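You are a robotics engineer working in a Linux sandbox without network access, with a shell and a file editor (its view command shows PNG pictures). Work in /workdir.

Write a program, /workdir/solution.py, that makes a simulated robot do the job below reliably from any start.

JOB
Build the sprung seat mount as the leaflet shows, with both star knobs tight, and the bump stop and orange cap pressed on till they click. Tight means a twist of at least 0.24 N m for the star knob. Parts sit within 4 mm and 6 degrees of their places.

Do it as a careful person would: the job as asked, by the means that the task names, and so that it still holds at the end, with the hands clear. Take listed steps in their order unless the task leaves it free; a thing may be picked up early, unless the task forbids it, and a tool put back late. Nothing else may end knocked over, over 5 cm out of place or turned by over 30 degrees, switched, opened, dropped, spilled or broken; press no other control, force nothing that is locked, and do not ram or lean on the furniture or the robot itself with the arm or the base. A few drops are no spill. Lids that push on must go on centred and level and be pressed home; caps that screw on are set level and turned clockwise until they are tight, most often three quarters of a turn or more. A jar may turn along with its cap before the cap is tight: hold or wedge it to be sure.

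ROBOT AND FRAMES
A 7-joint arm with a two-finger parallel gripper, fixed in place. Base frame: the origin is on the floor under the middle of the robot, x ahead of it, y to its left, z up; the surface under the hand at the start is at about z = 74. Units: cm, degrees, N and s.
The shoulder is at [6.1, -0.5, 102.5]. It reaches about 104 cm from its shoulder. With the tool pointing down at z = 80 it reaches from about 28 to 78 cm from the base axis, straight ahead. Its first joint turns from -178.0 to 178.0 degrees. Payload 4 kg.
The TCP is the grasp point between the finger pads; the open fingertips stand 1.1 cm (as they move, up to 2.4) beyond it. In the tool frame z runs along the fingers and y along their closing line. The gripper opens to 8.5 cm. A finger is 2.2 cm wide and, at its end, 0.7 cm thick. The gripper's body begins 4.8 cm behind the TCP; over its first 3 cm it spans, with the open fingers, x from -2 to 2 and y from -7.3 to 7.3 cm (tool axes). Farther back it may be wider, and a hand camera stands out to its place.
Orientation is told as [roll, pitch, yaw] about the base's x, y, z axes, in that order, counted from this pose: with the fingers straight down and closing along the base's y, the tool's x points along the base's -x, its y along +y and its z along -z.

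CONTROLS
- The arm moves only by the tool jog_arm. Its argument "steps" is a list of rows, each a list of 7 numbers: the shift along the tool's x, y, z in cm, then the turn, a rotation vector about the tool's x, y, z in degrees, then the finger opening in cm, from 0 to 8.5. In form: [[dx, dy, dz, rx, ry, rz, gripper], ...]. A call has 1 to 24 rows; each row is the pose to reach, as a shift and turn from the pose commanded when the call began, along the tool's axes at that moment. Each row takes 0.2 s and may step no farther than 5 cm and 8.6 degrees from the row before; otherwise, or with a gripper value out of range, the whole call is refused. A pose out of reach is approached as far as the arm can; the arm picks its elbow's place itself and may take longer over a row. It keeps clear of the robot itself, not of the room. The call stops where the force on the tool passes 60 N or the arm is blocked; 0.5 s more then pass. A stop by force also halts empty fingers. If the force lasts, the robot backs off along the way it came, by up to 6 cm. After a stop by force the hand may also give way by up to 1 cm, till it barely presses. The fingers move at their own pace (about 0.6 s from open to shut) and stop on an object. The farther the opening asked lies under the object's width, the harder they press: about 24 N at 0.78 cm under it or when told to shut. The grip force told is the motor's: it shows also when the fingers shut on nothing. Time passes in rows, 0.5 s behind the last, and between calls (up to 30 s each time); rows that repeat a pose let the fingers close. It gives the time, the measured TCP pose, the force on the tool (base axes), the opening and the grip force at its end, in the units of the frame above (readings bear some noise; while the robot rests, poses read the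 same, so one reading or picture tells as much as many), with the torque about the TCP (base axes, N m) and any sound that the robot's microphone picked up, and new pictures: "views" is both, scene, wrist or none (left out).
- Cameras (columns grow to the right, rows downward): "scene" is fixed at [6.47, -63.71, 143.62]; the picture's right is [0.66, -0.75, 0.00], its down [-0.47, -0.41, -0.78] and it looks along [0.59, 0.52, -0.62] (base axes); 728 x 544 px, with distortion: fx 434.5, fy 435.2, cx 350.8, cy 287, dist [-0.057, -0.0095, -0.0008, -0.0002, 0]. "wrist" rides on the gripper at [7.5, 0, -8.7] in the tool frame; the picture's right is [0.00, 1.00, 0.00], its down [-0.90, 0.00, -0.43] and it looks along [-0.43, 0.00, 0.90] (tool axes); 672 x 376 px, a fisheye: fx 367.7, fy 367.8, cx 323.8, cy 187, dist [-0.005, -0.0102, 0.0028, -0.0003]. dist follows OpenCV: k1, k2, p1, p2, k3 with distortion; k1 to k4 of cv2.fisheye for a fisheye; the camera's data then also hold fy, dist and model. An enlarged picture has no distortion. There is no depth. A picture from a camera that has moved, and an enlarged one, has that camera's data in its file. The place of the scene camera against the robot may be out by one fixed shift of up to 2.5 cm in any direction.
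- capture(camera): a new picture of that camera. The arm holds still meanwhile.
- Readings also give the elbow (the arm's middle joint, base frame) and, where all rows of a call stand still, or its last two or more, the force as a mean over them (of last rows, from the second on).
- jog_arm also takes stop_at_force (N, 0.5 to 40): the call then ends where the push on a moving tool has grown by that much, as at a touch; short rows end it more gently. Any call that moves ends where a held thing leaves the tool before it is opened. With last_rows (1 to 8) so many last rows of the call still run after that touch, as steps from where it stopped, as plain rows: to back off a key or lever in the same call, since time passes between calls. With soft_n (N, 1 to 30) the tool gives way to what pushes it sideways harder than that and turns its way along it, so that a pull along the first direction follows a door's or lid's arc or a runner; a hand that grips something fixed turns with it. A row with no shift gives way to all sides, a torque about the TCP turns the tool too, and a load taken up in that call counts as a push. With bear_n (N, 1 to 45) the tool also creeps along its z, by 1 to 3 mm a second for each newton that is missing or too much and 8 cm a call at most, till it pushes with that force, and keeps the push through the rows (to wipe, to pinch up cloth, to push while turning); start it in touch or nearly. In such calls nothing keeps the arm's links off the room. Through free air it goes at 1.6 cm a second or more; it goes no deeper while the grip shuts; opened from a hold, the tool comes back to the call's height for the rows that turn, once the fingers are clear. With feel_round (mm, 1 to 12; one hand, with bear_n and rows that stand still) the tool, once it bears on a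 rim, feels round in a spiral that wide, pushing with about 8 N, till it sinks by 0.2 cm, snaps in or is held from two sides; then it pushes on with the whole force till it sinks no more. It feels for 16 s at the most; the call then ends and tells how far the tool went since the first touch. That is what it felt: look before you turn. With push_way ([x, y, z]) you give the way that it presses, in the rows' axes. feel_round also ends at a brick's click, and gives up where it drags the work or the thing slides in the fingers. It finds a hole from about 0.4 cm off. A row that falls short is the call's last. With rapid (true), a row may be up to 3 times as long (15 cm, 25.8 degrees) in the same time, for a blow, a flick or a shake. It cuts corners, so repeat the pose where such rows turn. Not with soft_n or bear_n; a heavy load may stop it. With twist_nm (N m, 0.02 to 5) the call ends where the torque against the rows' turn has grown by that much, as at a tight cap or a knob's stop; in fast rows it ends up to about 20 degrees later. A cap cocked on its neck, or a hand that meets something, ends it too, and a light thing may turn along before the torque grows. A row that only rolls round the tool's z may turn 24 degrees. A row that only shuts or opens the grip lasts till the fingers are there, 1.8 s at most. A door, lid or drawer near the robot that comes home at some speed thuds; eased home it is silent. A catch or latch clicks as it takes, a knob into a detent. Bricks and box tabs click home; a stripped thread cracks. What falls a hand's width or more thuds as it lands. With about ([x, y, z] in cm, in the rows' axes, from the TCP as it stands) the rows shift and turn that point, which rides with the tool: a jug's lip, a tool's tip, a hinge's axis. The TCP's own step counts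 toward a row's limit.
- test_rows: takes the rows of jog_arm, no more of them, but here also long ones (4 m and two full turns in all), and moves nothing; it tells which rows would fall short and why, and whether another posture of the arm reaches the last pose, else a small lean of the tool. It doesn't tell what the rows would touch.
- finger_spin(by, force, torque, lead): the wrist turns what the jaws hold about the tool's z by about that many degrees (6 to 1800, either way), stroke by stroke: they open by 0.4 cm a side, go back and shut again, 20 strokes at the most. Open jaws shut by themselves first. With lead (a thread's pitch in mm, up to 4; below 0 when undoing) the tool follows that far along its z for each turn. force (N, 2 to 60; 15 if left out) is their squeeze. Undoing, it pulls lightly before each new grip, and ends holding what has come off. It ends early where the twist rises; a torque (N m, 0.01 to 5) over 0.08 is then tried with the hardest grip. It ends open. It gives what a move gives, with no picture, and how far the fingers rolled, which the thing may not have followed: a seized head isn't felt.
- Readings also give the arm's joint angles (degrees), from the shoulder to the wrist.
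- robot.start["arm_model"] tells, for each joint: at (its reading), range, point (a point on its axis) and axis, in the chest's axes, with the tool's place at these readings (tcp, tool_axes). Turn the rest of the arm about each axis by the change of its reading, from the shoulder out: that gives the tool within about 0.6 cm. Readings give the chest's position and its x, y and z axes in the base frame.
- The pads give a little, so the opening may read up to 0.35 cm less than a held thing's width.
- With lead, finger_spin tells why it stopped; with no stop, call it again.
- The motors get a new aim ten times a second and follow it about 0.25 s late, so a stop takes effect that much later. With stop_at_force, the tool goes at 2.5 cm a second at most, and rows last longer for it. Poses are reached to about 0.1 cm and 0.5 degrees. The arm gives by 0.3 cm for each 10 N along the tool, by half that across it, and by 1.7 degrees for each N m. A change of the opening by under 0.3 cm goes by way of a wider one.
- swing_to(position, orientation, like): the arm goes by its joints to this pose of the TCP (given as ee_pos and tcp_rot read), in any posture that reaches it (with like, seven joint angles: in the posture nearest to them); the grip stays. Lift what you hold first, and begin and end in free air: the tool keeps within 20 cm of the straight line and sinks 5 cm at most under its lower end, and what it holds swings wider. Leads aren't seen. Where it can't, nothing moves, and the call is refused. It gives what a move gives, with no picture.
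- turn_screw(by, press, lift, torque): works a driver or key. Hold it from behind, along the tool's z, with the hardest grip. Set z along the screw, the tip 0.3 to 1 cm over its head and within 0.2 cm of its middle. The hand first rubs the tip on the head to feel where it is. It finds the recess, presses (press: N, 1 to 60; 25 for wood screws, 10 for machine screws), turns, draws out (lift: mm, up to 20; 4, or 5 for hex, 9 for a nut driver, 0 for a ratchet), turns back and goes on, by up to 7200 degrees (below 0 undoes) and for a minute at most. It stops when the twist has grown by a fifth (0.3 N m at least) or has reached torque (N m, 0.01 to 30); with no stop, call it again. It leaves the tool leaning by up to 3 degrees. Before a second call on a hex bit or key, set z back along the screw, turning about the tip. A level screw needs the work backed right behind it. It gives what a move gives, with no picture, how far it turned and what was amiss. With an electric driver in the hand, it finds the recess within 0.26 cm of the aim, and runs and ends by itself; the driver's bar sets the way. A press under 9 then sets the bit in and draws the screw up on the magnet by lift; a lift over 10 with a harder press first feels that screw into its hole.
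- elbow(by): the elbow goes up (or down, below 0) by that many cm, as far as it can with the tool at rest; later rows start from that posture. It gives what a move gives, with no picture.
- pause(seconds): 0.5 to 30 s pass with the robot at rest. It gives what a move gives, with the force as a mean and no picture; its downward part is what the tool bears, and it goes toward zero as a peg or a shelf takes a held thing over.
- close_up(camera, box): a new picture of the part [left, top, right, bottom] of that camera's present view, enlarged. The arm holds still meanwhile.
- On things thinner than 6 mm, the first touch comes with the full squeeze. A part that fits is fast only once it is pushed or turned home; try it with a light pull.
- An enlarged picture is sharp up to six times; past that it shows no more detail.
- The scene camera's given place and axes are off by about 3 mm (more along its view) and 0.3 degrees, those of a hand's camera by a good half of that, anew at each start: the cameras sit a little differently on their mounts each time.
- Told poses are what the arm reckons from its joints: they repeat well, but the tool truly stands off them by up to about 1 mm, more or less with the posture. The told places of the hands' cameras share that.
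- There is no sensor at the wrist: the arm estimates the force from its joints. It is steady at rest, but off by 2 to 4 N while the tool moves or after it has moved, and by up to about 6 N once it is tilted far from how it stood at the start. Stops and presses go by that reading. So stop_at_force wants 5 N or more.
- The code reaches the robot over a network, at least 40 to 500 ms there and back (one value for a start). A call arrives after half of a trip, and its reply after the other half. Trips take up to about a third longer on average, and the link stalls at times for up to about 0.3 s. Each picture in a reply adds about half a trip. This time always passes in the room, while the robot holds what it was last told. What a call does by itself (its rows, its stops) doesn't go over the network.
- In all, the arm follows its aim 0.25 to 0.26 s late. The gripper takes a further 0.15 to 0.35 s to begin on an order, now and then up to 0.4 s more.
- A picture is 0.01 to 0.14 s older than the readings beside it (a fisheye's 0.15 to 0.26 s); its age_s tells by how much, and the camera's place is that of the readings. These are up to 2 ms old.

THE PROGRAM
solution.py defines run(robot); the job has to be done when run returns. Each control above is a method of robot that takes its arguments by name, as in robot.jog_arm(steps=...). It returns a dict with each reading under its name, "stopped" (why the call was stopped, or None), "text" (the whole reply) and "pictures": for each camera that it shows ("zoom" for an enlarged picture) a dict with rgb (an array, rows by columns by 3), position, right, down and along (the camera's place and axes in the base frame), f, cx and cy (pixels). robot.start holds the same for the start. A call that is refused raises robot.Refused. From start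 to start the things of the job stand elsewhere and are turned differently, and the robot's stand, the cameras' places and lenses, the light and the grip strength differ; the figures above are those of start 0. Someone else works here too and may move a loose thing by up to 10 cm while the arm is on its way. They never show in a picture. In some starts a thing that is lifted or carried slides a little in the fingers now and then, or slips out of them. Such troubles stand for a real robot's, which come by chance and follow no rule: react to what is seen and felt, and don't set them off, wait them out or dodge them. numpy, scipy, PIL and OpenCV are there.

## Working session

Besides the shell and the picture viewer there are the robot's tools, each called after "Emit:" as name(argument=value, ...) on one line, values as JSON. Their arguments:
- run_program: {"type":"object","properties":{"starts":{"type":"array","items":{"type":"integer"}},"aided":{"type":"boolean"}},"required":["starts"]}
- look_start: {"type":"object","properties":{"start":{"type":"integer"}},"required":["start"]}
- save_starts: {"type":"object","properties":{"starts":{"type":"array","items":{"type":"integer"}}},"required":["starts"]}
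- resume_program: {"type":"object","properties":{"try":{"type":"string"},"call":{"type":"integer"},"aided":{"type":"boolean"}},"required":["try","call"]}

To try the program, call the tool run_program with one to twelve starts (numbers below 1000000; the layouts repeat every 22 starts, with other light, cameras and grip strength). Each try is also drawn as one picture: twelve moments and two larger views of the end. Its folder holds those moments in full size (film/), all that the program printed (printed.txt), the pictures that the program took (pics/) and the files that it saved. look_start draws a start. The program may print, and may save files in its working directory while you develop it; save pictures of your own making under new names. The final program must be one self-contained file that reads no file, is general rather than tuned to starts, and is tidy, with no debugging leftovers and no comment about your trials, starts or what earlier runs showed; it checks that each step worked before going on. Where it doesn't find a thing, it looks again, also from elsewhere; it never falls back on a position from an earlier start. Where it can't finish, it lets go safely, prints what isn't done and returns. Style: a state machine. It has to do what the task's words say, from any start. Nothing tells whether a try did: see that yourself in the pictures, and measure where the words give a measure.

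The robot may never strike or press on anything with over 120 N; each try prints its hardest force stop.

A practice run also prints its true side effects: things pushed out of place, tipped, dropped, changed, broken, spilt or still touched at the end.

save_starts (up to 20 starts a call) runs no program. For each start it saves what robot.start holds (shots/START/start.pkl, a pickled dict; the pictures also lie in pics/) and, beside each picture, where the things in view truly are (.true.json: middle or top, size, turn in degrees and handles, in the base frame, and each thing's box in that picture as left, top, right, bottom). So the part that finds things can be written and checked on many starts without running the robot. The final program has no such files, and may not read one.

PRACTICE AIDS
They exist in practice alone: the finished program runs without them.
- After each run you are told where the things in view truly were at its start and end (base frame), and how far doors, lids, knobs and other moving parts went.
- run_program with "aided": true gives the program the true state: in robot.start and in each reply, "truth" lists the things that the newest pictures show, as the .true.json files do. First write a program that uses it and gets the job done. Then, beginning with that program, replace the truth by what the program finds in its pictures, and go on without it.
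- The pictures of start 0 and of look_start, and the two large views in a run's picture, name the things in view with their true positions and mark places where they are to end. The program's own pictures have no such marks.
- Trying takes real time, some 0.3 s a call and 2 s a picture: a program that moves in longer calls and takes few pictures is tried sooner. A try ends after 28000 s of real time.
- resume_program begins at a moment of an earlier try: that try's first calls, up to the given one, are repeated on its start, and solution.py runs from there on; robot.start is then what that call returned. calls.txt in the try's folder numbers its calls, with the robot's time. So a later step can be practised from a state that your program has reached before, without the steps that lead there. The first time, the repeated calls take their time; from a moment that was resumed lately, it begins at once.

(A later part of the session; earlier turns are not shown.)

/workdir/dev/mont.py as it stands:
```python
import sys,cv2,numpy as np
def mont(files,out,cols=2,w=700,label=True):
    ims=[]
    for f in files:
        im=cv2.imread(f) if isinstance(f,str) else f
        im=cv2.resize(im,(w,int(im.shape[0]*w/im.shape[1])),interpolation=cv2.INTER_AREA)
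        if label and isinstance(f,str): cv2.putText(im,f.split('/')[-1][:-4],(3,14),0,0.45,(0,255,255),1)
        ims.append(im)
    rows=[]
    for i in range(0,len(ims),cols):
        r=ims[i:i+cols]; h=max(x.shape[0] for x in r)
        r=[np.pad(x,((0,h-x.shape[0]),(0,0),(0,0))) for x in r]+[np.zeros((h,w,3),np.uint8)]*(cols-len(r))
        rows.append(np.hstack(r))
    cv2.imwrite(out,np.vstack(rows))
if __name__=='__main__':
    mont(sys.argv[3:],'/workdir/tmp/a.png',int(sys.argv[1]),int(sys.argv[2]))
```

Emit:
run_program(starts=[5,11,13,14,16,18,19])

```text
start 5: the program ran to its end; ended at 392 s after 237 calls; force stops 0; side effects: none; picture: runs/025_start5/film.png
truly, at the start (base frame, cm): mount base middle [49.8, -2.4, 80.1], turned -91.0 degrees; spring seat middle [54.3, 42.7, 75.3], turned 100.0 degrees; coil spring middle [63.1, 6.6, 77.5], turned -163.0 degrees; guide bush middle [46.2, 43.9, 75.3], turned 177.0 degrees; rebound buffer middle [51.0, -33.6, 75.1], turned 10.0 degrees; spring seat middle [28.4, 28.7, 74.9], turned 81.0 degrees; coil spring middle [34.9, 41.4, 77.9], turned 74.0 degrees; guide bush middle [61.3, 19.3, 75.1], turned 153.0 degrees; rebound buffer middle [41.0, -23.7, 75.1], turned 71.0 degrees; bridge plate middle [32.0, -8.2, 78.0], turned -67.0 degrees; bearing race middle [60.7, -11.5, 74.4], turned -157.0 degrees; ball cage middle [58.3, -39.1, 74.8], turned 21.0 degrees; seat flange middle [53.5, -24.5, 75.4], turned -90.0 degrees; star knob middle [49.5, -40.7, 75.8], turned -156.0 degrees; star knob middle [46.3, -52.6, 75.4], turned -10.0 degrees; bump stop middle [39.2, 12.5, 76.0], turned 170.0 degrees
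truly, at the end (base frame, cm): mount base middle [49.8, -2.4, 80.1], turned -91.0 degrees; spring seat middle [54.3, 42.7, 75.3], turned 100.0 degrees; coil spring middle [63.1, 6.6, 77.5], turned -163.0 degrees; guide bush middle [48.5, 25.1, 75.3], turned 170.0 degrees; rebound buffer middle [51.0, -33.6, 75.1], turned 10.0 degrees; spring seat middle [50.0, 5.6, 75.7], turned -150.0 degrees; coil spring middle [50.1, 5.6, 79.1], turned 34.0 degrees; guide bush middle [50.0, 5.6, 82.5], turned 142.0 degrees; rebound buffer middle [41.0, -23.7, 75.1], turned 71.0 degrees; bridge plate middle [32.0, -8.2, 78.0], turned -67.0 degrees; bearing race middle [60.7, -11.5, 74.4], turned -157.0 degrees; ball cage middle [58.3, -39.1, 74.8], turned 21.0 degrees; seat flange middle [53.5, -24.5, 75.4], turned -90.0 degrees; star knob middle [38.5, -44.9, 75.4], turned 154.0 degrees; star knob middle [46.7, -52.0, 75.4], turned -20.0 degrees; bump stop middle [49.8, -2.4, 76.8], turned -109.0 degrees
#34 DROP spring seat tilt 46 h 5.1
#79 DROP bump stop tilt 39 h 4.9
#123 DROP coil spring tilt 40 h 4.2
#167 DROP guide bush tilt 36 h 5.0
#211 DROP star knob tilt 41 h 5.9
#231 HELD star knob lean 0
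#231 set_down star knob
The seat mount is built.
calls 237 pics 66 t 392 real 789 cpu 47 MB 371

start 11: the program ran to its end; ended at 484 s after 266 calls; force stops 0; side effects: none; picture: runs/025_start11/film.png
truly, at the start (base frame, cm): mount base middle [53.7, 33.5, 80.1], turned -41.0 degrees; spring seat middle [33.7, 41.1, 75.3], turned -132.0 degrees; coil spring middle [32.2, 65.2, 77.9], turned 26.0 degrees; guide bush middle [57.3, 50.5, 74.9], turned -81.0 degrees; rebound buffer middle [44.7, 14.7, 74.7], turned 122.0 degrees; spring seat middle [21.0, 48.5, 75.3], turned -149.0 degrees; coil spring middle [17.2, 66.0, 77.5], turned 165.0 degrees; guide bush middle [30.3, 55.3, 75.3], turned -153.0 degrees; rebound buffer middle [57.0, 15.9, 74.7], turned 180.0 degrees; bridge plate middle [46.0, 24.8, 78.0], turned -45.0 degrees; bearing race middle [67.5, 38.9, 74.4], turned -153.0 degrees; ball cage middle [93.3, 2.2, 74.4], turned -64.0 degrees; seat flange middle [68.6, 16.6, 75.4], turned -126.0 degrees; star knob middle [76.8, -9.7, 75.4], turned 132.0 degrees; star knob middle [88.0, 28.4, 75.4], turned 37.0 degrees; bump stop middle [38.8, 51.7, 76.4], turned -27.0 degrees
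truly, at the end (base frame, cm): mount base middle [53.7, 33.5, 80.1], turned -41.0 degrees; spring seat middle [47.7, 38.8, 75.7], turned 40.0 degrees; coil spring middle [47.7, 38.9, 79.1], turned 13.0 degrees; guide bush middle [57.3, 50.5, 74.9], turned -81.0 degrees; rebound buffer middle [44.7, 14.7, 74.7], turned 122.0 degrees; spring seat middle [21.0, 48.5, 75.3], turned -149.0 degrees; coil spring middle [25.9, 49.5, 76.5], turned -132.0 degrees; guide bush middle [47.7, 38.8, 82.5], turned 157.0 degrees; rebound buffer middle [57.0, 15.9, 74.7], turned 180.0 degrees; bridge plate middle [46.0, 24.8, 78.0], turned -45.0 degrees; bearing race middle [67.5, 38.9, 74.4], turned -153.0 degrees; ball cage middle [93.3, 2.2, 74.4], turned -64.0 degrees; seat flange middle [68.6, 16.6, 75.4], turned -126.0 degrees; star knob middle [61.5, 5.3, 76.1], turned 50.0 degrees; star knob middle [71.4, 9.2, 75.8], turned 19.0 degrees; bump stop middle [53.7, 33.5, 76.8], turned 31.0 degrees
#34 DROP spring seat tilt 35 h 2.9
#88 DROP bump stop tilt 44 h 5.8
#133 DROP coil spring tilt 43 h 2.5
#134 STOP stopped in row 9: the held thing left the tool; the commanded pose is now the measured one
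The coil spring slipped out of the fingers.
#176 DROP guide bush tilt 33 h 4.1
#220 DROP star knob tilt 52 h 3.5
#243 set_down star knob
#260 HELD star knob lean 1
#260 set_down star knob
The seat mount is built.
calls 266 pics 76 t 484 real 932 cpu 53 MB 358

start 13: the program ran to its end; ended at 335 s after 164 calls; force stops 0; side effects: sm stop on the floor; picture: runs/025_start13/film.png
truly, at the start (base frame, cm): mount base middle [49.3, 32.0, 80.1], turned -40.0 degrees; spring seat middle [32.1, 73.0, 74.9], turned 46.0 degrees; coil spring middle [23.1, 55.9, 77.9], turned -114.0 degrees; guide bush middle [29.4, 51.5, 75.3], turned 5.0 degrees; rebound buffer middle [79.0, 2.0, 74.7], turned 153.0 degrees; spring seat middle [19.4, 45.6, 75.3], turned 18.0 degrees; coil spring middle [22.9, 75.8, 77.5], turned 13.0 degrees; guide bush middle [47.9, 48.8, 74.9], turned -41.0 degrees; rebound buffer middle [63.2, 7.9, 75.1], turned -20.0 degrees; bridge plate middle [47.1, 13.0, 78.0], turned 141.0 degrees; bearing race middle [80.4, 13.8, 74.8], turned 59.0 degrees; ball cage middle [77.2, -7.2, 74.4], turned 76.0 degrees; seat flange middle [69.4, 17.2, 75.4], turned -134.0 degrees; star knob middle [59.2, 2.9, 75.8], turned 54.0 degrees; star knob middle [68.4, 1.5, 75.8], turned -151.0 degrees; bump stop middle [56.4, 49.6, 76.0], turned -109.0 degrees
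truly, at the end (base frame, cm): mount base middle [49.3, 32.0, 80.1], turned -40.0 degrees; spring seat middle [32.1, 73.0, 74.9], turned 46.0 degrees; coil spring middle [23.1, 55.9, 77.9], turned -114.0 degrees; guide bush middle [29.4, 51.5, 75.3], turned 5.0 degrees; rebound buffer middle [79.0, 2.0, 74.7], turned 153.0 degrees; spring seat middle [43.2, 37.2, 75.7], turned -158.0 degrees; coil spring middle [22.9, 75.8, 77.5], turned 13.0 degrees; guide bush middle [47.9, 48.8, 74.9], turned -41.0 degrees; rebound buffer middle [63.2, 7.9, 75.1], turned -20.0 degrees; bridge plate middle [47.1, 13.0, 78.0], turned 141.0 degrees; bearing race middle [80.4, 13.8, 74.8], turned 59.0 degrees; ball cage middle [77.2, -7.2, 74.4], turned 76.0 degrees; seat flange middle [69.4, 17.2, 75.4], turned -134.0 degrees; star knob middle [59.2, 2.9, 75.8], turned 54.0 degrees; star knob middle [68.4, 1.5, 75.8], turned -151.0 degrees; pivot cap middle [63.2, 33.7, 74.8], turned -165.0 degrees
#34 DROP spring seat tilt 48 h 5.3
#78 DROP bump stop tilt 33 h 5.7
#86 search bump stop
#102 survey bump stop
#118 search bump stop
#134 survey bump stop
#148 search bump stop
#164 survey bump stop
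DEV ABORT bump stop
calls 164 pics 61 t 334 real 631 cpu 70 MB 385

start 14: the program ran to its end; ended at 286 s after 135 calls; force stops 0; side effects: none; picture: runs/025_start14/film.png
truly, at the start (base frame, cm): mount base middle [43.5, 35.7, 80.1], turned -43.0 degrees; spring seat middle [20.8, 53.5, 75.3], turned 144.0 degrees; coil spring middle [13.1, 57.3, 77.9], turned 48.0 degrees; guide bush middle [27.2, 35.8, 74.9], turned 15.0 degrees; rebound buffer middle [59.6, 36.5, 74.7], turned -41.0 degrees; spring seat middle [6.1, 50.9, 75.3], turned 105.0 degrees; coil spring middle [22.4, 29.4, 77.5], turned -29.0 degrees; guide bush middle [9.4, 68.5, 74.9], turned 16.0 degrees; rebound buffer middle [63.5, 1.1, 75.1], turned 58.0 degrees; bridge plate middle [37.6, 23.0, 78.0], turned -37.0 degrees; bearing race middle [73.7, 25.5, 74.4], turned 26.0 degrees; ball cage middle [36.0, 14.0, 74.4], turned -143.0 degrees; seat flange middle [56.9, 19.1, 75.4], turned 138.0 degrees; star knob middle [44.9, 0.0, 75.4], turned 2.0 degrees; star knob middle [62.2, -10.2, 75.4], turned 90.0 degrees; bump stop middle [45.0, 50.9, 76.0], turned -102.0 degrees
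truly, at the end (base frame, cm): mount base middle [43.5, 35.7, 80.1], turned -43.0 degrees; spring seat middle [20.8, 53.4, 75.3], turned 144.0 degrees; coil spring middle [13.1, 57.3, 77.9], turned 48.0 degrees; guide bush middle [27.2, 35.8, 74.9], turned 15.0 degrees; rebound buffer middle [59.6, 36.5, 74.7], turned -41.0 degrees; spring seat middle [37.7, 41.1, 75.7], turned 57.0 degrees; coil spring middle [22.4, 29.4, 77.5], turned -29.0 degrees; guide bush middle [9.4, 68.5, 74.9], turned 16.0 degrees; rebound buffer middle [63.5, 1.1, 75.1], turned 58.0 degrees; bridge plate middle [37.6, 23.0, 78.0], turned -37.0 degrees; bearing race middle [73.7, 25.5, 74.4], turned 26.0 degrees; ball cage middle [36.0, 14.0, 74.4], turned -143.0 degrees; seat flange middle [56.9, 19.1, 75.4], turned 138.0 degrees; star knob middle [44.9, 0.0, 75.4], turned 2.0 degrees; star knob middle [62.2, -10.2, 75.4], turned 90.0 degrees; bump stop middle [51.4, 2.0, 76.1], turned 139.0 degrees
#34 DROP spring seat tilt 53 h 6.6
#79 DROP bump stop tilt 51 h 3.5
#135 search bump stop
DEV ABORT bump stop
calls 135 pics 50 t 286 real 541 cpu 43 MB 365

start 16: the program ran to its end; ended at 436 s after 238 calls; force stops 0; side effects: none; picture: runs/025_start16/film.png
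truly, at the start (base frame, cm): mount base middle [54.9, -18.8, 80.1], turned -177.0 degrees; spring seat middle [55.0, 5.6, 75.3], turned 174.0 degrees; coil spring middle [47.6, 19.6, 77.9], turned 179.0 degrees; guide bush middle [46.3, -5.8, 74.9], turned 12.0 degrees; rebound buffer middle [37.5, -28.7, 74.7], turned 9.0 degrees; spring seat middle [53.8, 12.7, 75.3], turned -97.0 degrees; coil spring middle [64.5, -4.7, 77.5], turned 36.0 degrees; guide bush middle [44.5, 27.4, 75.3], turned 158.0 degrees; rebound buffer middle [29.8, -30.8, 74.7], turned 78.0 degrees; bridge plate middle [34.6, -13.4, 78.0], turned -86.0 degrees; bearing race middle [40.1, -38.1, 74.8], turned -19.0 degrees; ball cage middle [39.2, -45.1, 74.8], turned 95.0 degrees; seat flange middle [59.0, -42.1, 75.4], turned -118.0 degrees; star knob middle [28.6, -54.0, 75.4], turned 76.0 degrees; star knob middle [55.7, -57.8, 75.8], turned -71.0 degrees; bump stop middle [66.6, 22.8, 76.0], turned -119.0 degrees
truly, at the end (base frame, cm): mount base middle [54.9, -18.8, 80.1], turned -177.0 degrees; spring seat middle [54.7, 36.8, 74.9], turned 87.0 degrees; coil spring middle [51.6, 7.4, 76.5], turned -121.0 degrees; guide bush middle [62.9, -18.3, 82.5], turned 167.0 degrees; rebound buffer middle [37.5, -28.7, 74.7], turned 9.0 degrees; spring seat middle [62.9, -18.3, 75.7], turned -125.0 degrees; coil spring middle [63.1, -18.3, 79.1], turned 25.0 degrees; guide bush middle [44.5, 27.4, 75.3], turned 158.0 degrees; rebound buffer middle [29.8, -30.8, 74.7], turned 78.0 degrees; bridge plate middle [34.6, -13.4, 78.0], turned -86.0 degrees; bearing race middle [40.1, -38.1, 74.8], turned -19.0 degrees; ball cage middle [39.2, -45.1, 74.8], turned 95.0 degrees; seat flange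 middle [59.0, -42.1, 75.4], turned -118.0 degrees; star knob middle [66.7, 12.9, 75.4], turned -79.0 degrees; star knob middle [55.7, -57.8, 75.8], turned -71.0 degrees; bump stop middle [54.9, -18.8, 76.8], turned -174.0 degrees
#35 DROP spring seat tilt 49 h 4.9
#79 DROP bump stop tilt 42 h 4.2
#123 DROP coil spring tilt 54 h 3.7
#167 DROP guide bush tilt 51 h 3.2
#211 DROP star knob tilt 34 h 3.3
#232 HELD star knob lean 1
#232 set_down star knob
The seat mount is built.
calls 238 pics 66 t 435 real 846 cpu 46 MB 374

start 18: the program ran to its end; ended at 425 s after 240 calls; force stops 0; side effects: none; picture: runs/025_start18/film.png
truly, at the start (base frame, cm): mount base middle [44.8, 34.7, 80.1], turned -44.0 degrees; spring seat middle [9.8, 47.6, 75.3], turned -75.0 degrees; coil spring middle [39.3, 61.2, 77.5], turned -80.0 degrees; guide bush middle [27.6, 43.0, 75.3], turned 67.0 degrees; rebound buffer middle [54.0, 41.8, 74.7], turned 3.0 degrees; spring seat middle [14.9, 71.7, 74.9], turned 175.0 degrees; coil spring middle [32.4, 57.1, 77.9], turned -150.0 degrees; guide bush middle [49.0, 51.8, 74.9], turned -37.0 degrees; rebound buffer middle [76.6, 29.2, 74.7], turned 38.0 degrees; bridge plate middle [33.6, 21.8, 78.0], turned -95.0 degrees; bearing race middle [65.1, 33.8, 74.4], turned 168.0 degrees; ball cage middle [47.5, 16.3, 74.4], turned 144.0 degrees; seat flange middle [57.2, 9.6, 75.4], turned -28.0 degrees; star knob middle [57.8, -11.6, 75.4], turned -151.0 degrees; star knob middle [52.1, -0.2, 75.8], turned 30.0 degrees; bump stop middle [14.7, 41.0, 76.4], turned -41.0 degrees
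truly, at the end (base frame, cm): mount base middle [44.8, 34.7, 80.1], turned -44.0 degrees; spring seat middle [39.1, 40.3, 75.7], turned 151.0 degrees; coil spring middle [39.1, 40.3, 79.1], turned -87.0 degrees; guide bush middle [75.3, 5.0, 75.3], turned 70.0 degrees; rebound buffer middle [54.0, 41.8, 74.7], turned 3.0 degrees; spring seat middle [14.9, 71.7, 74.9], turned 175.0 degrees; coil spring middle [18.6, 53.9, 76.5], turned 96.0 degrees; guide bush middle [39.1, 40.3, 82.5], turned -38.0 degrees; rebound buffer middle [76.6, 29.2, 74.7], turned 38.0 degrees; bridge plate middle [33.6, 21.8, 78.0], turned -95.0 degrees; bearing race middle [65.1, 33.8, 74.4], turned 168.0 degrees; ball cage middle [47.5, 16.3, 74.4], turned 144.0 degrees; seat flange middle [57.2, 9.6, 75.4], turned -28.0 degrees; star knob middle [59.8, -3.8, 75.8], turned -140.0 degrees; star knob middle [69.3, -9.2, 75.7], turned 37.0 degrees; bump stop middle [44.8, 34.7, 76.8], turned -99.0 degrees
#34 DROP spring seat tilt 52 h 5.8
#79 DROP bump stop tilt 41 h 5.3
#126 DROP coil spring tilt 42 h 4.7
#170 DROP guide bush tilt 48 h 5.8
#214 DROP star knob tilt 55 h 3.7
#234 HELD star knob lean 0
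#234 set_down star knob
The seat mount is built.
calls 240 pics 66 t 425 real 847 cpu 52 MB 385

start 19: the program ran to its end; ended at 509 s after 243 calls; force stops 0; side effects: none; picture: runs/025_start19/film.png
truly, at the start (base frame, cm): mount base middle [53.9, 32.0, 80.1], turned -43.0 degrees; spring seat middle [28.1, 66.7, 75.3], turned 142.0 degrees; coil spring middle [37.5, 32.6, 77.5], turned -139.0 degrees; guide bush middle [33.4, 26.6, 74.9], turned -53.0 degrees; rebound buffer middle [49.2, 7.3, 74.7], turned -151.0 degrees; spring seat middle [17.7, 50.1, 75.3], turned 74.0 degrees; coil spring middle [22.9, 60.6, 77.9], turned -87.0 degrees; guide bush middle [56.7, 48.4, 74.9], turned 170.0 degrees; rebound buffer middle [66.0, -15.3, 74.7], turned 34.0 degrees; bridge plate middle [51.7, 15.9, 78.0], turned -38.0 degrees; bearing race middle [68.3, -5.3, 74.8], turned 110.0 degrees; ball cage middle [63.7, 1.2, 74.8], turned -134.0 degrees; seat flange middle [72.6, 18.9, 75.4], turned -2.0 degrees; star knob middle [80.4, 3.1, 75.8], turned 56.0 degrees; star knob middle [74.5, 31.5, 75.4], turned 63.0 degrees; bump stop middle [35.4, 47.0, 76.4], turned 137.0 degrees
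truly, at the end (base frame, cm): mount base middle [53.9, 32.0, 80.1], turned -43.0 degrees; spring seat middle [28.1, 66.7, 75.3], turned 142.0 degrees; coil spring middle [32.2, 60.8, 77.9], turned -119.0 degrees; guide bush middle [48.1, 37.6, 82.5], turned 2.0 degrees; rebound buffer middle [49.2, 7.3, 74.7], turned -151.0 degrees; spring seat middle [48.2, 37.6, 75.7], turned -138.0 degrees; coil spring middle [48.1, 37.6, 79.1], turned -120.0 degrees; guide bush middle [56.7, 48.4, 74.9], turned 170.0 degrees; rebound buffer middle [66.0, -15.3, 74.7], turned 34.0 degrees; bridge plate middle [51.7, 15.9, 78.0], turned -38.0 degrees; bearing race middle [68.3, -5.3, 74.8], turned 110.0 degrees; ball cage middle [63.7, 1.2, 74.8], turned -134.0 degrees; seat flange middle [72.6, 18.9, 75.4], turned -2.0 degrees; star knob middle [27.7, 48.6, 76.1], turned -6.0 degrees; star knob middle [66.6, 12.8, 75.8], turned 60.0 degrees; bump stop middle [53.9, 32.0, 76.8], turned -159.0 degrees
#34 DROP spring seat tilt 48 h 4.7
#79 DROP bump stop tilt 40 h 5.0
#129 DROP coil spring tilt 47 h 7.1
#173 DROP guide bush tilt 40 h 5.7
#217 DROP star knob tilt 38 h 3.9
#237 HELD star knob lean 6
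#237 set_down star knob
The seat mount is built.
calls 243 pics 66 t 509 real 861 cpu 48 MB 342
```

```bash
cd /workdir; sed -n '/DROP bump stop/,$p' runs/025_start14/log.txt | grep -v "cpu\|fit_base\|travel" | cut -c1-170 | head -90
```

```text
#79 DROP bump stop tilt 51 h 3.5
   #81 t170 feel_to<_sab_carry p[51.93  4.31 81.22] F[-1.9  2.1 -0.7] op3.56 g29 q3 -64 q7 62
   #82 t172 set_grip<let_go p[51.91  4.32 81.21] F[-2.   2.2 -0.2] op8.53 g0 q3 -64 q7 62
== after_loss #82 bump stop try 1
   #83 t172 set_grip<after_loss p[51.91  4.32 81.21] F[-1.8  2.3 -0.1] op8.53 g0 q3 -64 q7 62
   #84 t174 rise<after_loss p[51.83  4.24 91.92] F[-1.5  0.8 -2.4] op8.53 g0 q3 -71 q7 57
   #85 t176 after_loss<<module> p[51.84  4.25 91.88] F[-1.4  0.2 -1.8] op8.53 g0 q3 -71 q7 57
   picture 25 #87 after_loss f363
   - orange cap [75.5 -4.4 74.8] t0 s1.71 d8
   - star knob [ 62.2 -10.1  75.3] t0 s1.36 d8
   + orange cap [75.4 -4.1 74.8] t0 s1.80 d10
   + bump stop [51.3  2.1 76.2] t88 s1.30 d11
   + star knob [ 62.5 -10.1  75.6] t48 s1.21 d9
== choose #87 bump stop try 1
== find #87 bump stop try 2
   picture 26 #89 find f363
   picture 27 #90 find f1326
   plan_grasp bump stop [51.4  2.  76.3] t90 s1.19 d54 -> [  2.59  45.43  77.06  32.05 -36.09  41.6 ] op 5.4 w 3.6 cost 6.53
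   - star knob [45.4 -0.1 75.9] t86 s1.31 d4
   - rebound buffer [63.5  1.2 75.1] t0 s1.52 d12
   - bump stop [51.3  2.1 76.2] t88 s1.30 d11
   - star knob [ 62.5 -10.1  75.6] t48 s1.21 d9
   + rebound buffer [63.6  1.2 75.1] t0 s1.55 d15
   + star knob [ 62.5 -10.1  75.9] t90 s1.10 d12
   + bump stop [51.4  2.  76.3] t90 s1.19 d54
   + star knob [44.7  0.2 75.9] t86 s1.21 d7
== approach #90 bump stop try 2
   #92 t195 feel_to<approach p[51.38  2.12 81.05] F[ 0.2  0.9 -2. ] op6.0 g0 q3 -50 q7 43
   picture 28 #93 approach f1317
== choose #93 bump stop try 2
== find #93 bump stop try 3
   picture 29 #95 find f363
   picture 30 #96 find f1335
   plan_grasp bump stop [51.3  2.  76.3] t90 s1.22 d54 -> [  2.75  45.54  77.27  35.54 -40.26  41.43] op 5.4 w 3.6 cost 6.55
   - bump stop [51.4  2.  76.3] t90 s1.19 d0
   + bump stop [51.3  2.  76.3] t90 s1.22 d54
== approach #96 bump stop try 3
   #98 t208 feel_to<approach p[51.48  2.22 81.31] F[ 0.   1.6 -1.5] op6.0 g0 q3 -52 q7 47
   picture 31 #99 approach f1317
== choose #99 bump stop try 3
== find #99 bump stop try 4
   picture 32 #101 find f363
   picture 33 #102 find f1336
   plan_grasp bump stop [51.3  2.  76.2] t90 s1.19 d54 -> [  2.56  45.4   77.02  32.44 -36.04  41.99] op 5.4 w 3.6 cost 6.57
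   - bump stop [51.3  2.  76.3] t90 s1.22 d0
   + bump stop [51.3  2.  76.2] t90 s1.19 d54
== approach #102 bump stop try 4
   #104 t221 feel_to<approach p[51.36  2.05 81.  ] F[-0.5  0.3 -0.9] op6.0 g0 q3 -51 q7 46
   picture 34 #105 approach f1317
== choose #105 bump stop try 4
== find #105 bump stop try 5
   picture 35 #107 find f363
   picture 36 #108 find f1324
   plan_grasp bump stop [51.3  2.  76.2] t91 s1.21 d54 -> [  2.57  45.42  77.    32.8  -36.08  42.28] op 5.4 w 3.6 cost 6.59
   - bump stop [51.3  2.  76.2] t90 s1.19 d0
   + bump stop [51.3  2.  76.2] t91 s1.21 d54
== approach #108 bump stop try 5
   #110 t234 feel_to<approach p[51.37  2.07 81.  ] F[ 0.6  0.2 -2. ] op6.0 g0 q3 -51 q7 46
   picture 37 #111 approach f1317
== choose #111 bump stop try 5
== find #111 bump stop try 6
   picture 38 #113 find f363
   picture 39 #114 find f1336
   plan_grasp bump stop [51.3  2.  76.2] t90 s1.20 d54 -> [  2.6   45.41  76.98  32.23 -35.89  41.93] op 5.4 w 3.6 cost 6.59
   - bump stop [51.3  2.  76.2] t91 s1.21 d0
   + bump stop [51.3  2.  76.2] t90 s1.20 d54
== approach #114 bump stop try 6
   #116 t247 feel_to<approach p[51.36  2.08 80.94] F[ 0.8  0.9 -2.2] op6.0 g0 q3 -51 q7 47
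   picture 40 #117 approach f1309
== choose #117 bump stop try 6
== find #117 bump stop try 7
   picture 41 #119 find f363
   picture 42 #120 find f1337
   plan_grasp bump stop [51.3  2.  76.2] t91 s1.19 d54 -> [  2.57  45.4   77.    32.47 -36.34  41.78] op 5.4 w 3.6 cost 6.50
   - bump stop [51.3  2.  76.2] t90 s1.20 d0
   + bump stop [51.3  2.  76.2] t91 s1.19 d54
== approach #120 bump stop try 7
   #122 t260 feel_to<approach p[51.26  2.06 80.95] F[-0.2  2.3 -1.5] op6.0 g0 q3 -51 q7 48
   picture 43 #123 approach f1308
== choose #123 bump stop try 7
== find #123 bump stop try 8
   picture 44 #125 find f363
   picture 45 #126 find f1324
   plan_grasp bump stop [51.3  2.  76.3] t90 s1.15 d54 -> [  2.6   45.41  77.06  32.22 -36.16  41.7 ] op 5.4 w 3.6 cost 6.53
   - bump stop [51.3  2.  76.2] t91 s1.19 d0
   + bump stop [51.3  2.  76.3] t90 s1.15 d54
== approach #126 bump stop try 8
   #128 t273 feel_to<approach p[51.32  2.07 81.02] F[ 0.3  0.6 -0.7] op6.0 g0 q3 -52 q7 49
   picture 46 #129 approach f1309
== choose #129 bump stop try 8
```

```bash
cd /workdir && ls && wc -l src/*.py && cat dev/build.py && cat dev/sabotage.py && cat dev/show.py dev/load.py dev/ed.py
```

```text
dev
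pics
runs
shots
solution.py
src
start0
tmp
   102 src/a_head.py
   147 src/b_shapes.py
   103 src/c_parts.py
   216 src/d_view.py
    80 src/e_arm.py
   187 src/f_control.py
   180 src/g_see.py
   282 src/h_world.py
   290 src/i_plan.py
    73 src/j_measure.py
   585 src/k_job.py
  2245 total
"""python dev/build.py [final] [left=N] [resume=RUN:CALL[:STATE]]"""
import glob,sys,pickle
src=''.join(open(f).read() for f in sorted(glob.glob('/workdir/src/[a-z]_*.py')))
args=dict(a.split('=') if '=' in a else (a,1) for a in sys.argv[1:])
if 'final' not in args:
    res=None
    if 'resume' in args:
        run,call,*name=args['resume'].split(':')
        S=[s for s in pickle.load(open(f'/workdir/runs/{run}/dbg.pkl','rb'))['states'] if s[0]==int(call) and (not name or s[1]==name[0])][0]
        res=pickle.dumps(S); print('resume at',S[:2])
    src+=f"\nSTOP_AT_LEFT={args.get('left',-1)}\nDEV_TRIES={args.get('tries',6)}\nMORE_STATES=[]\nRESUME={res!r}\n"+open('/workdir/dev/debug.py').read()
    if 'extra' in args: src+=open(args['extra']).read()
compile(src,'solution.py','exec')
open('/workdir/solution.py','w').write(src); print(len(src.split('\n')),'lines')

# ---- DEV: parts are let fall on purpose, to practise the recovery
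_rng = np.random.default_rng()
_all_steps = leaflet_steps
def leaflet_steps():
    first = {}
    for s in _all_steps(): first.setdefault(s.kind.name, s)
    steps = [first[n] for n in SAB_ORDER]
    for s in steps: s.dropped = False
    return steps
_carry = Job.carry
def _sab_carry(self):
    arm, step, world = self.arm, self.step, self.world
    if not step.dropped:
        step.dropped = True
        p = self.last_seen.copy(); tilt = _rng.uniform(*SAB_TILT); h = _rng.uniform(*SAB_HEIGHT)
        if world.edge_distance(p) < 12 or reach_of(p) > 68 or reach_of(p) < 40 or room(Pose(p + UP * 8, tool_axes(0, (0, 0), 0)), 8, np.vstack([q.apply(s.points) for s, q in world.assembly()])) < 3:
            spots = free_spots(world, 3.0, [(world.base.p, 16.0)]); p = spots[_rng.integers(min(len(spots), 12))]
        for _ in range(200):
            R = turn(level(_rng.uniform(0, 360)) * tilt) @ tool_axes(azimuth(p), (0, 0), _rng.uniform(-90, 90))
            tool = Pose(p, R); tool = tool.shifted((p - (tool @ arm.load.pose).p) * [1, 1, 0]); tool = tool.raised(TABLE + h - lowest(tool, 8.5, arm.load))
            if strain(tool) < 0.7 and room(tool, 8.5, world.obstacles()) > 1: break
            h += 0.04
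        print(f'#{_CALLS[0]} DROP {step.kind.name} tilt {tilt:.0f} h {h:.1f}')
        self.travel(tool); arm.feel_to(tool); arm.let_go(8.5)
        return self.after_loss
    if step.kind.name in SAB_FAKE:
        lean = lean_in_hand(Pose(), arm.load.pose)
        if lean > arm.load.kind.most_lean + 4 or plan_mounting(world, arm.load, self.place(step.z), arm.opening, arm.aim) is None: return self.set_down
        print(f'#{_CALLS[0]} HELD {step.kind.name} lean {lean:.0f}')
        self.set_down(); self.steps.pop(0); self.last_seen = None
        return self.choose
    return _carry(self)
Job.carry = _sab_carry
SAB_TILT, SAB_HEIGHT = (30, 55), (2.5, 7)
SAB_FAKE = ('star knob', 'orange cap', 'rebound buffer', 'bearing race', 'ball cage', 'seat flange')
SAB_ORDER = ['spring seat', 'bump stop', 'coil spring', 'guide bush', 'star knob']
"""show.py RUN cols width n n n ... (n or n- for no overlay; nw = world after)"""
exec(open('/workdir/dev/load.py').read())
S,V=dbg(sys.argv[1]); ims=[]
for a in sys.argv[4:]:
    n=int(a.rstrip('-w')); v=V[n]
    im=(255*(v.rgb[:,:,::-1]/255.)**.75).astype(np.uint8).copy()
    if a[-1]=='w':
        s=[s for s in S if s[2]>n][0]; J=_J(); J.world=w=World(); restore(J,s[3])
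        draw(v,w.assembly()+[(t.shape,t.pose) for t in w.loose if t.kind]+[(TRAY,t) for t in w.trays],im); draw(v,[(t.shape,t.pose) for t in w.loose if not t.kind],im,(255,0,255))
    elif a[-1]!='-': draw(v,[(shape_of(k),Pose(p,R)) for k,p,R in v.fits],im)
    cv2.putText(im,f'{n} {v.tag}',(5,25),0,0.8,(0,0,0),4); cv2.putText(im,f'{n} {v.tag}',(5,25),0,0.8,(255,255,255),2); ims.append(im)
mont(ims,'/workdir/tmp/a.png',int(sys.argv[2]),int(sys.argv[3]))
import glob, pickle, sys, time, json
sys.path.insert(0,'/workdir/dev')
from mont import mont
for f in sorted(glob.glob('/workdir/src/[a-z]_*.py')): exec(compile(open(f).read(),f,'exec'))
np.set_printoptions(precision=3,suppress=True,linewidth=160)
def load(run,mount=Pose()):
    return [(t,View(pic,Pose(p,R),o,mount)) for t,pic,p,R,o in pickle.load(open(f'/workdir/runs/{run}/log.pkl','rb'))]
def overlay(fit,im=None,text=''):
    v=fit.view
    if im is None: im=v.rgb[:,:,::-1].copy()
    if hasattr(fit,'shown'):
        for u,s in zip(v.project(fit.pose.apply(fit.points)),fit.shown):
            cv2.circle(im,(int(u[0]*16),int(u[1]*16)),22,(0,255,0) if s>.5 else (255,0,255),-1,cv2.LINE_AA,4)
    cv2.putText(im,text,(5,30),0,0.9,(0,0,0),5); cv2.putText(im,text,(5,30),0,0.9,(255,255,255),2)
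    return im
NAMES={k.name:k for k in ROUND_KINDS+(PLATE,)}; NAMES['pivot cap']=CAP
def truth_of(run):
    import os
    f=f'/workdir/runs/{run}/truth.pkl'
    if os.path.exists(f): return pickle.load(open(f,'rb'))
    sys.path.insert(0,'/workdir/tmp'); from truth import truth
    return truth(int(run.split('start')[1]))
RUNS=['017_start1']+[f'018_start{s}' for s in (2,3,5,7,12,17,19)]+[f'007_start{s}' for s in (4,8,15)]
KN=dict(NAMES); 
def shape_of(n): return BASE if n=='base' else KN[n].shape if n in KN else None
def dbg(run):
    D=pickle.load(open(f'/workdir/runs/{run}/dbg.pkl','rb')); V=[]
    zooms=sorted(glob.glob(f'/workdir/runs/{run}/pics/*_zoom.png'),key=lambda f:int(f.split('/')[-1].split('_')[0]))
    for d in D['views']:
        R=d['told'][1]; v=View(dict(rgb=cv2.imdecode(d['jpg'],1) if 'jpg' in d else cv2.imread(zooms[len(V)-len(D['views'])])[:,:,::-1].copy(),f=d['f'],cx=d['c'][0],cy=d['c'][1],position=d['told'][0],right=R[:,0],down=R[:,1],along=R[:,2]),Pose(*d['tool']),d['opening'],Pose(),[(shape_of(n),Pose(p,R)) for n,p,R in d['carried']])
        v.camera=Pose(*d['cam']); v.tag=d['tag']; v.fits=d['fits']; V.append(v)
    return D['states'],V
_src=open('/workdir/dev/debug.py').read(); exec(_src[_src.index('def restore'):_src.index('def run(robot)')])
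class _J: pass
def world_at(S,view_no=None,call=None):
    s=[s for s in S if (s[2]<=view_no if call is None else s[0]<=call)][-1]
    J=_J(); J.world=World(); restore(J,s[3]); return J.world,s[3]
def draw(v,items,im=None,col=(0,255,0)):
    if im is None: im=v.rgb[:,:,::-1].copy()
    for shape,pose in items:
        if shape is None: continue
        X,_=shape.edges(pose.local(v.camera.p))
        for u in v.project(pose.apply(X)):
            if (np.abs(u)<5000).all(): cv2.circle(im,(int(u[0]*16),int(u[1]*16)),14,col,-1,cv2.LINE_AA,4)
    return im
def rep(f,a,b,n=1):
    p='/workdir/src/'+f+'.py' if '/' not in f else '/workdir/'+f
    s=open(p).read()
    assert s.count(a)>=1, (f,a)
    assert n==0 or s.count(a)==n, (f,a,s.count(a))
    open(p,'w').write(s.replace(a,b))
def between(f,a,b,new):
    p='/workdir/src/'+f+'.py'; s=open(p).read(); i=s.index(a); j=s.index(b,i+1) if b else len(s)
    open(p,'w').write(s[:i]+new+s[j:])
```

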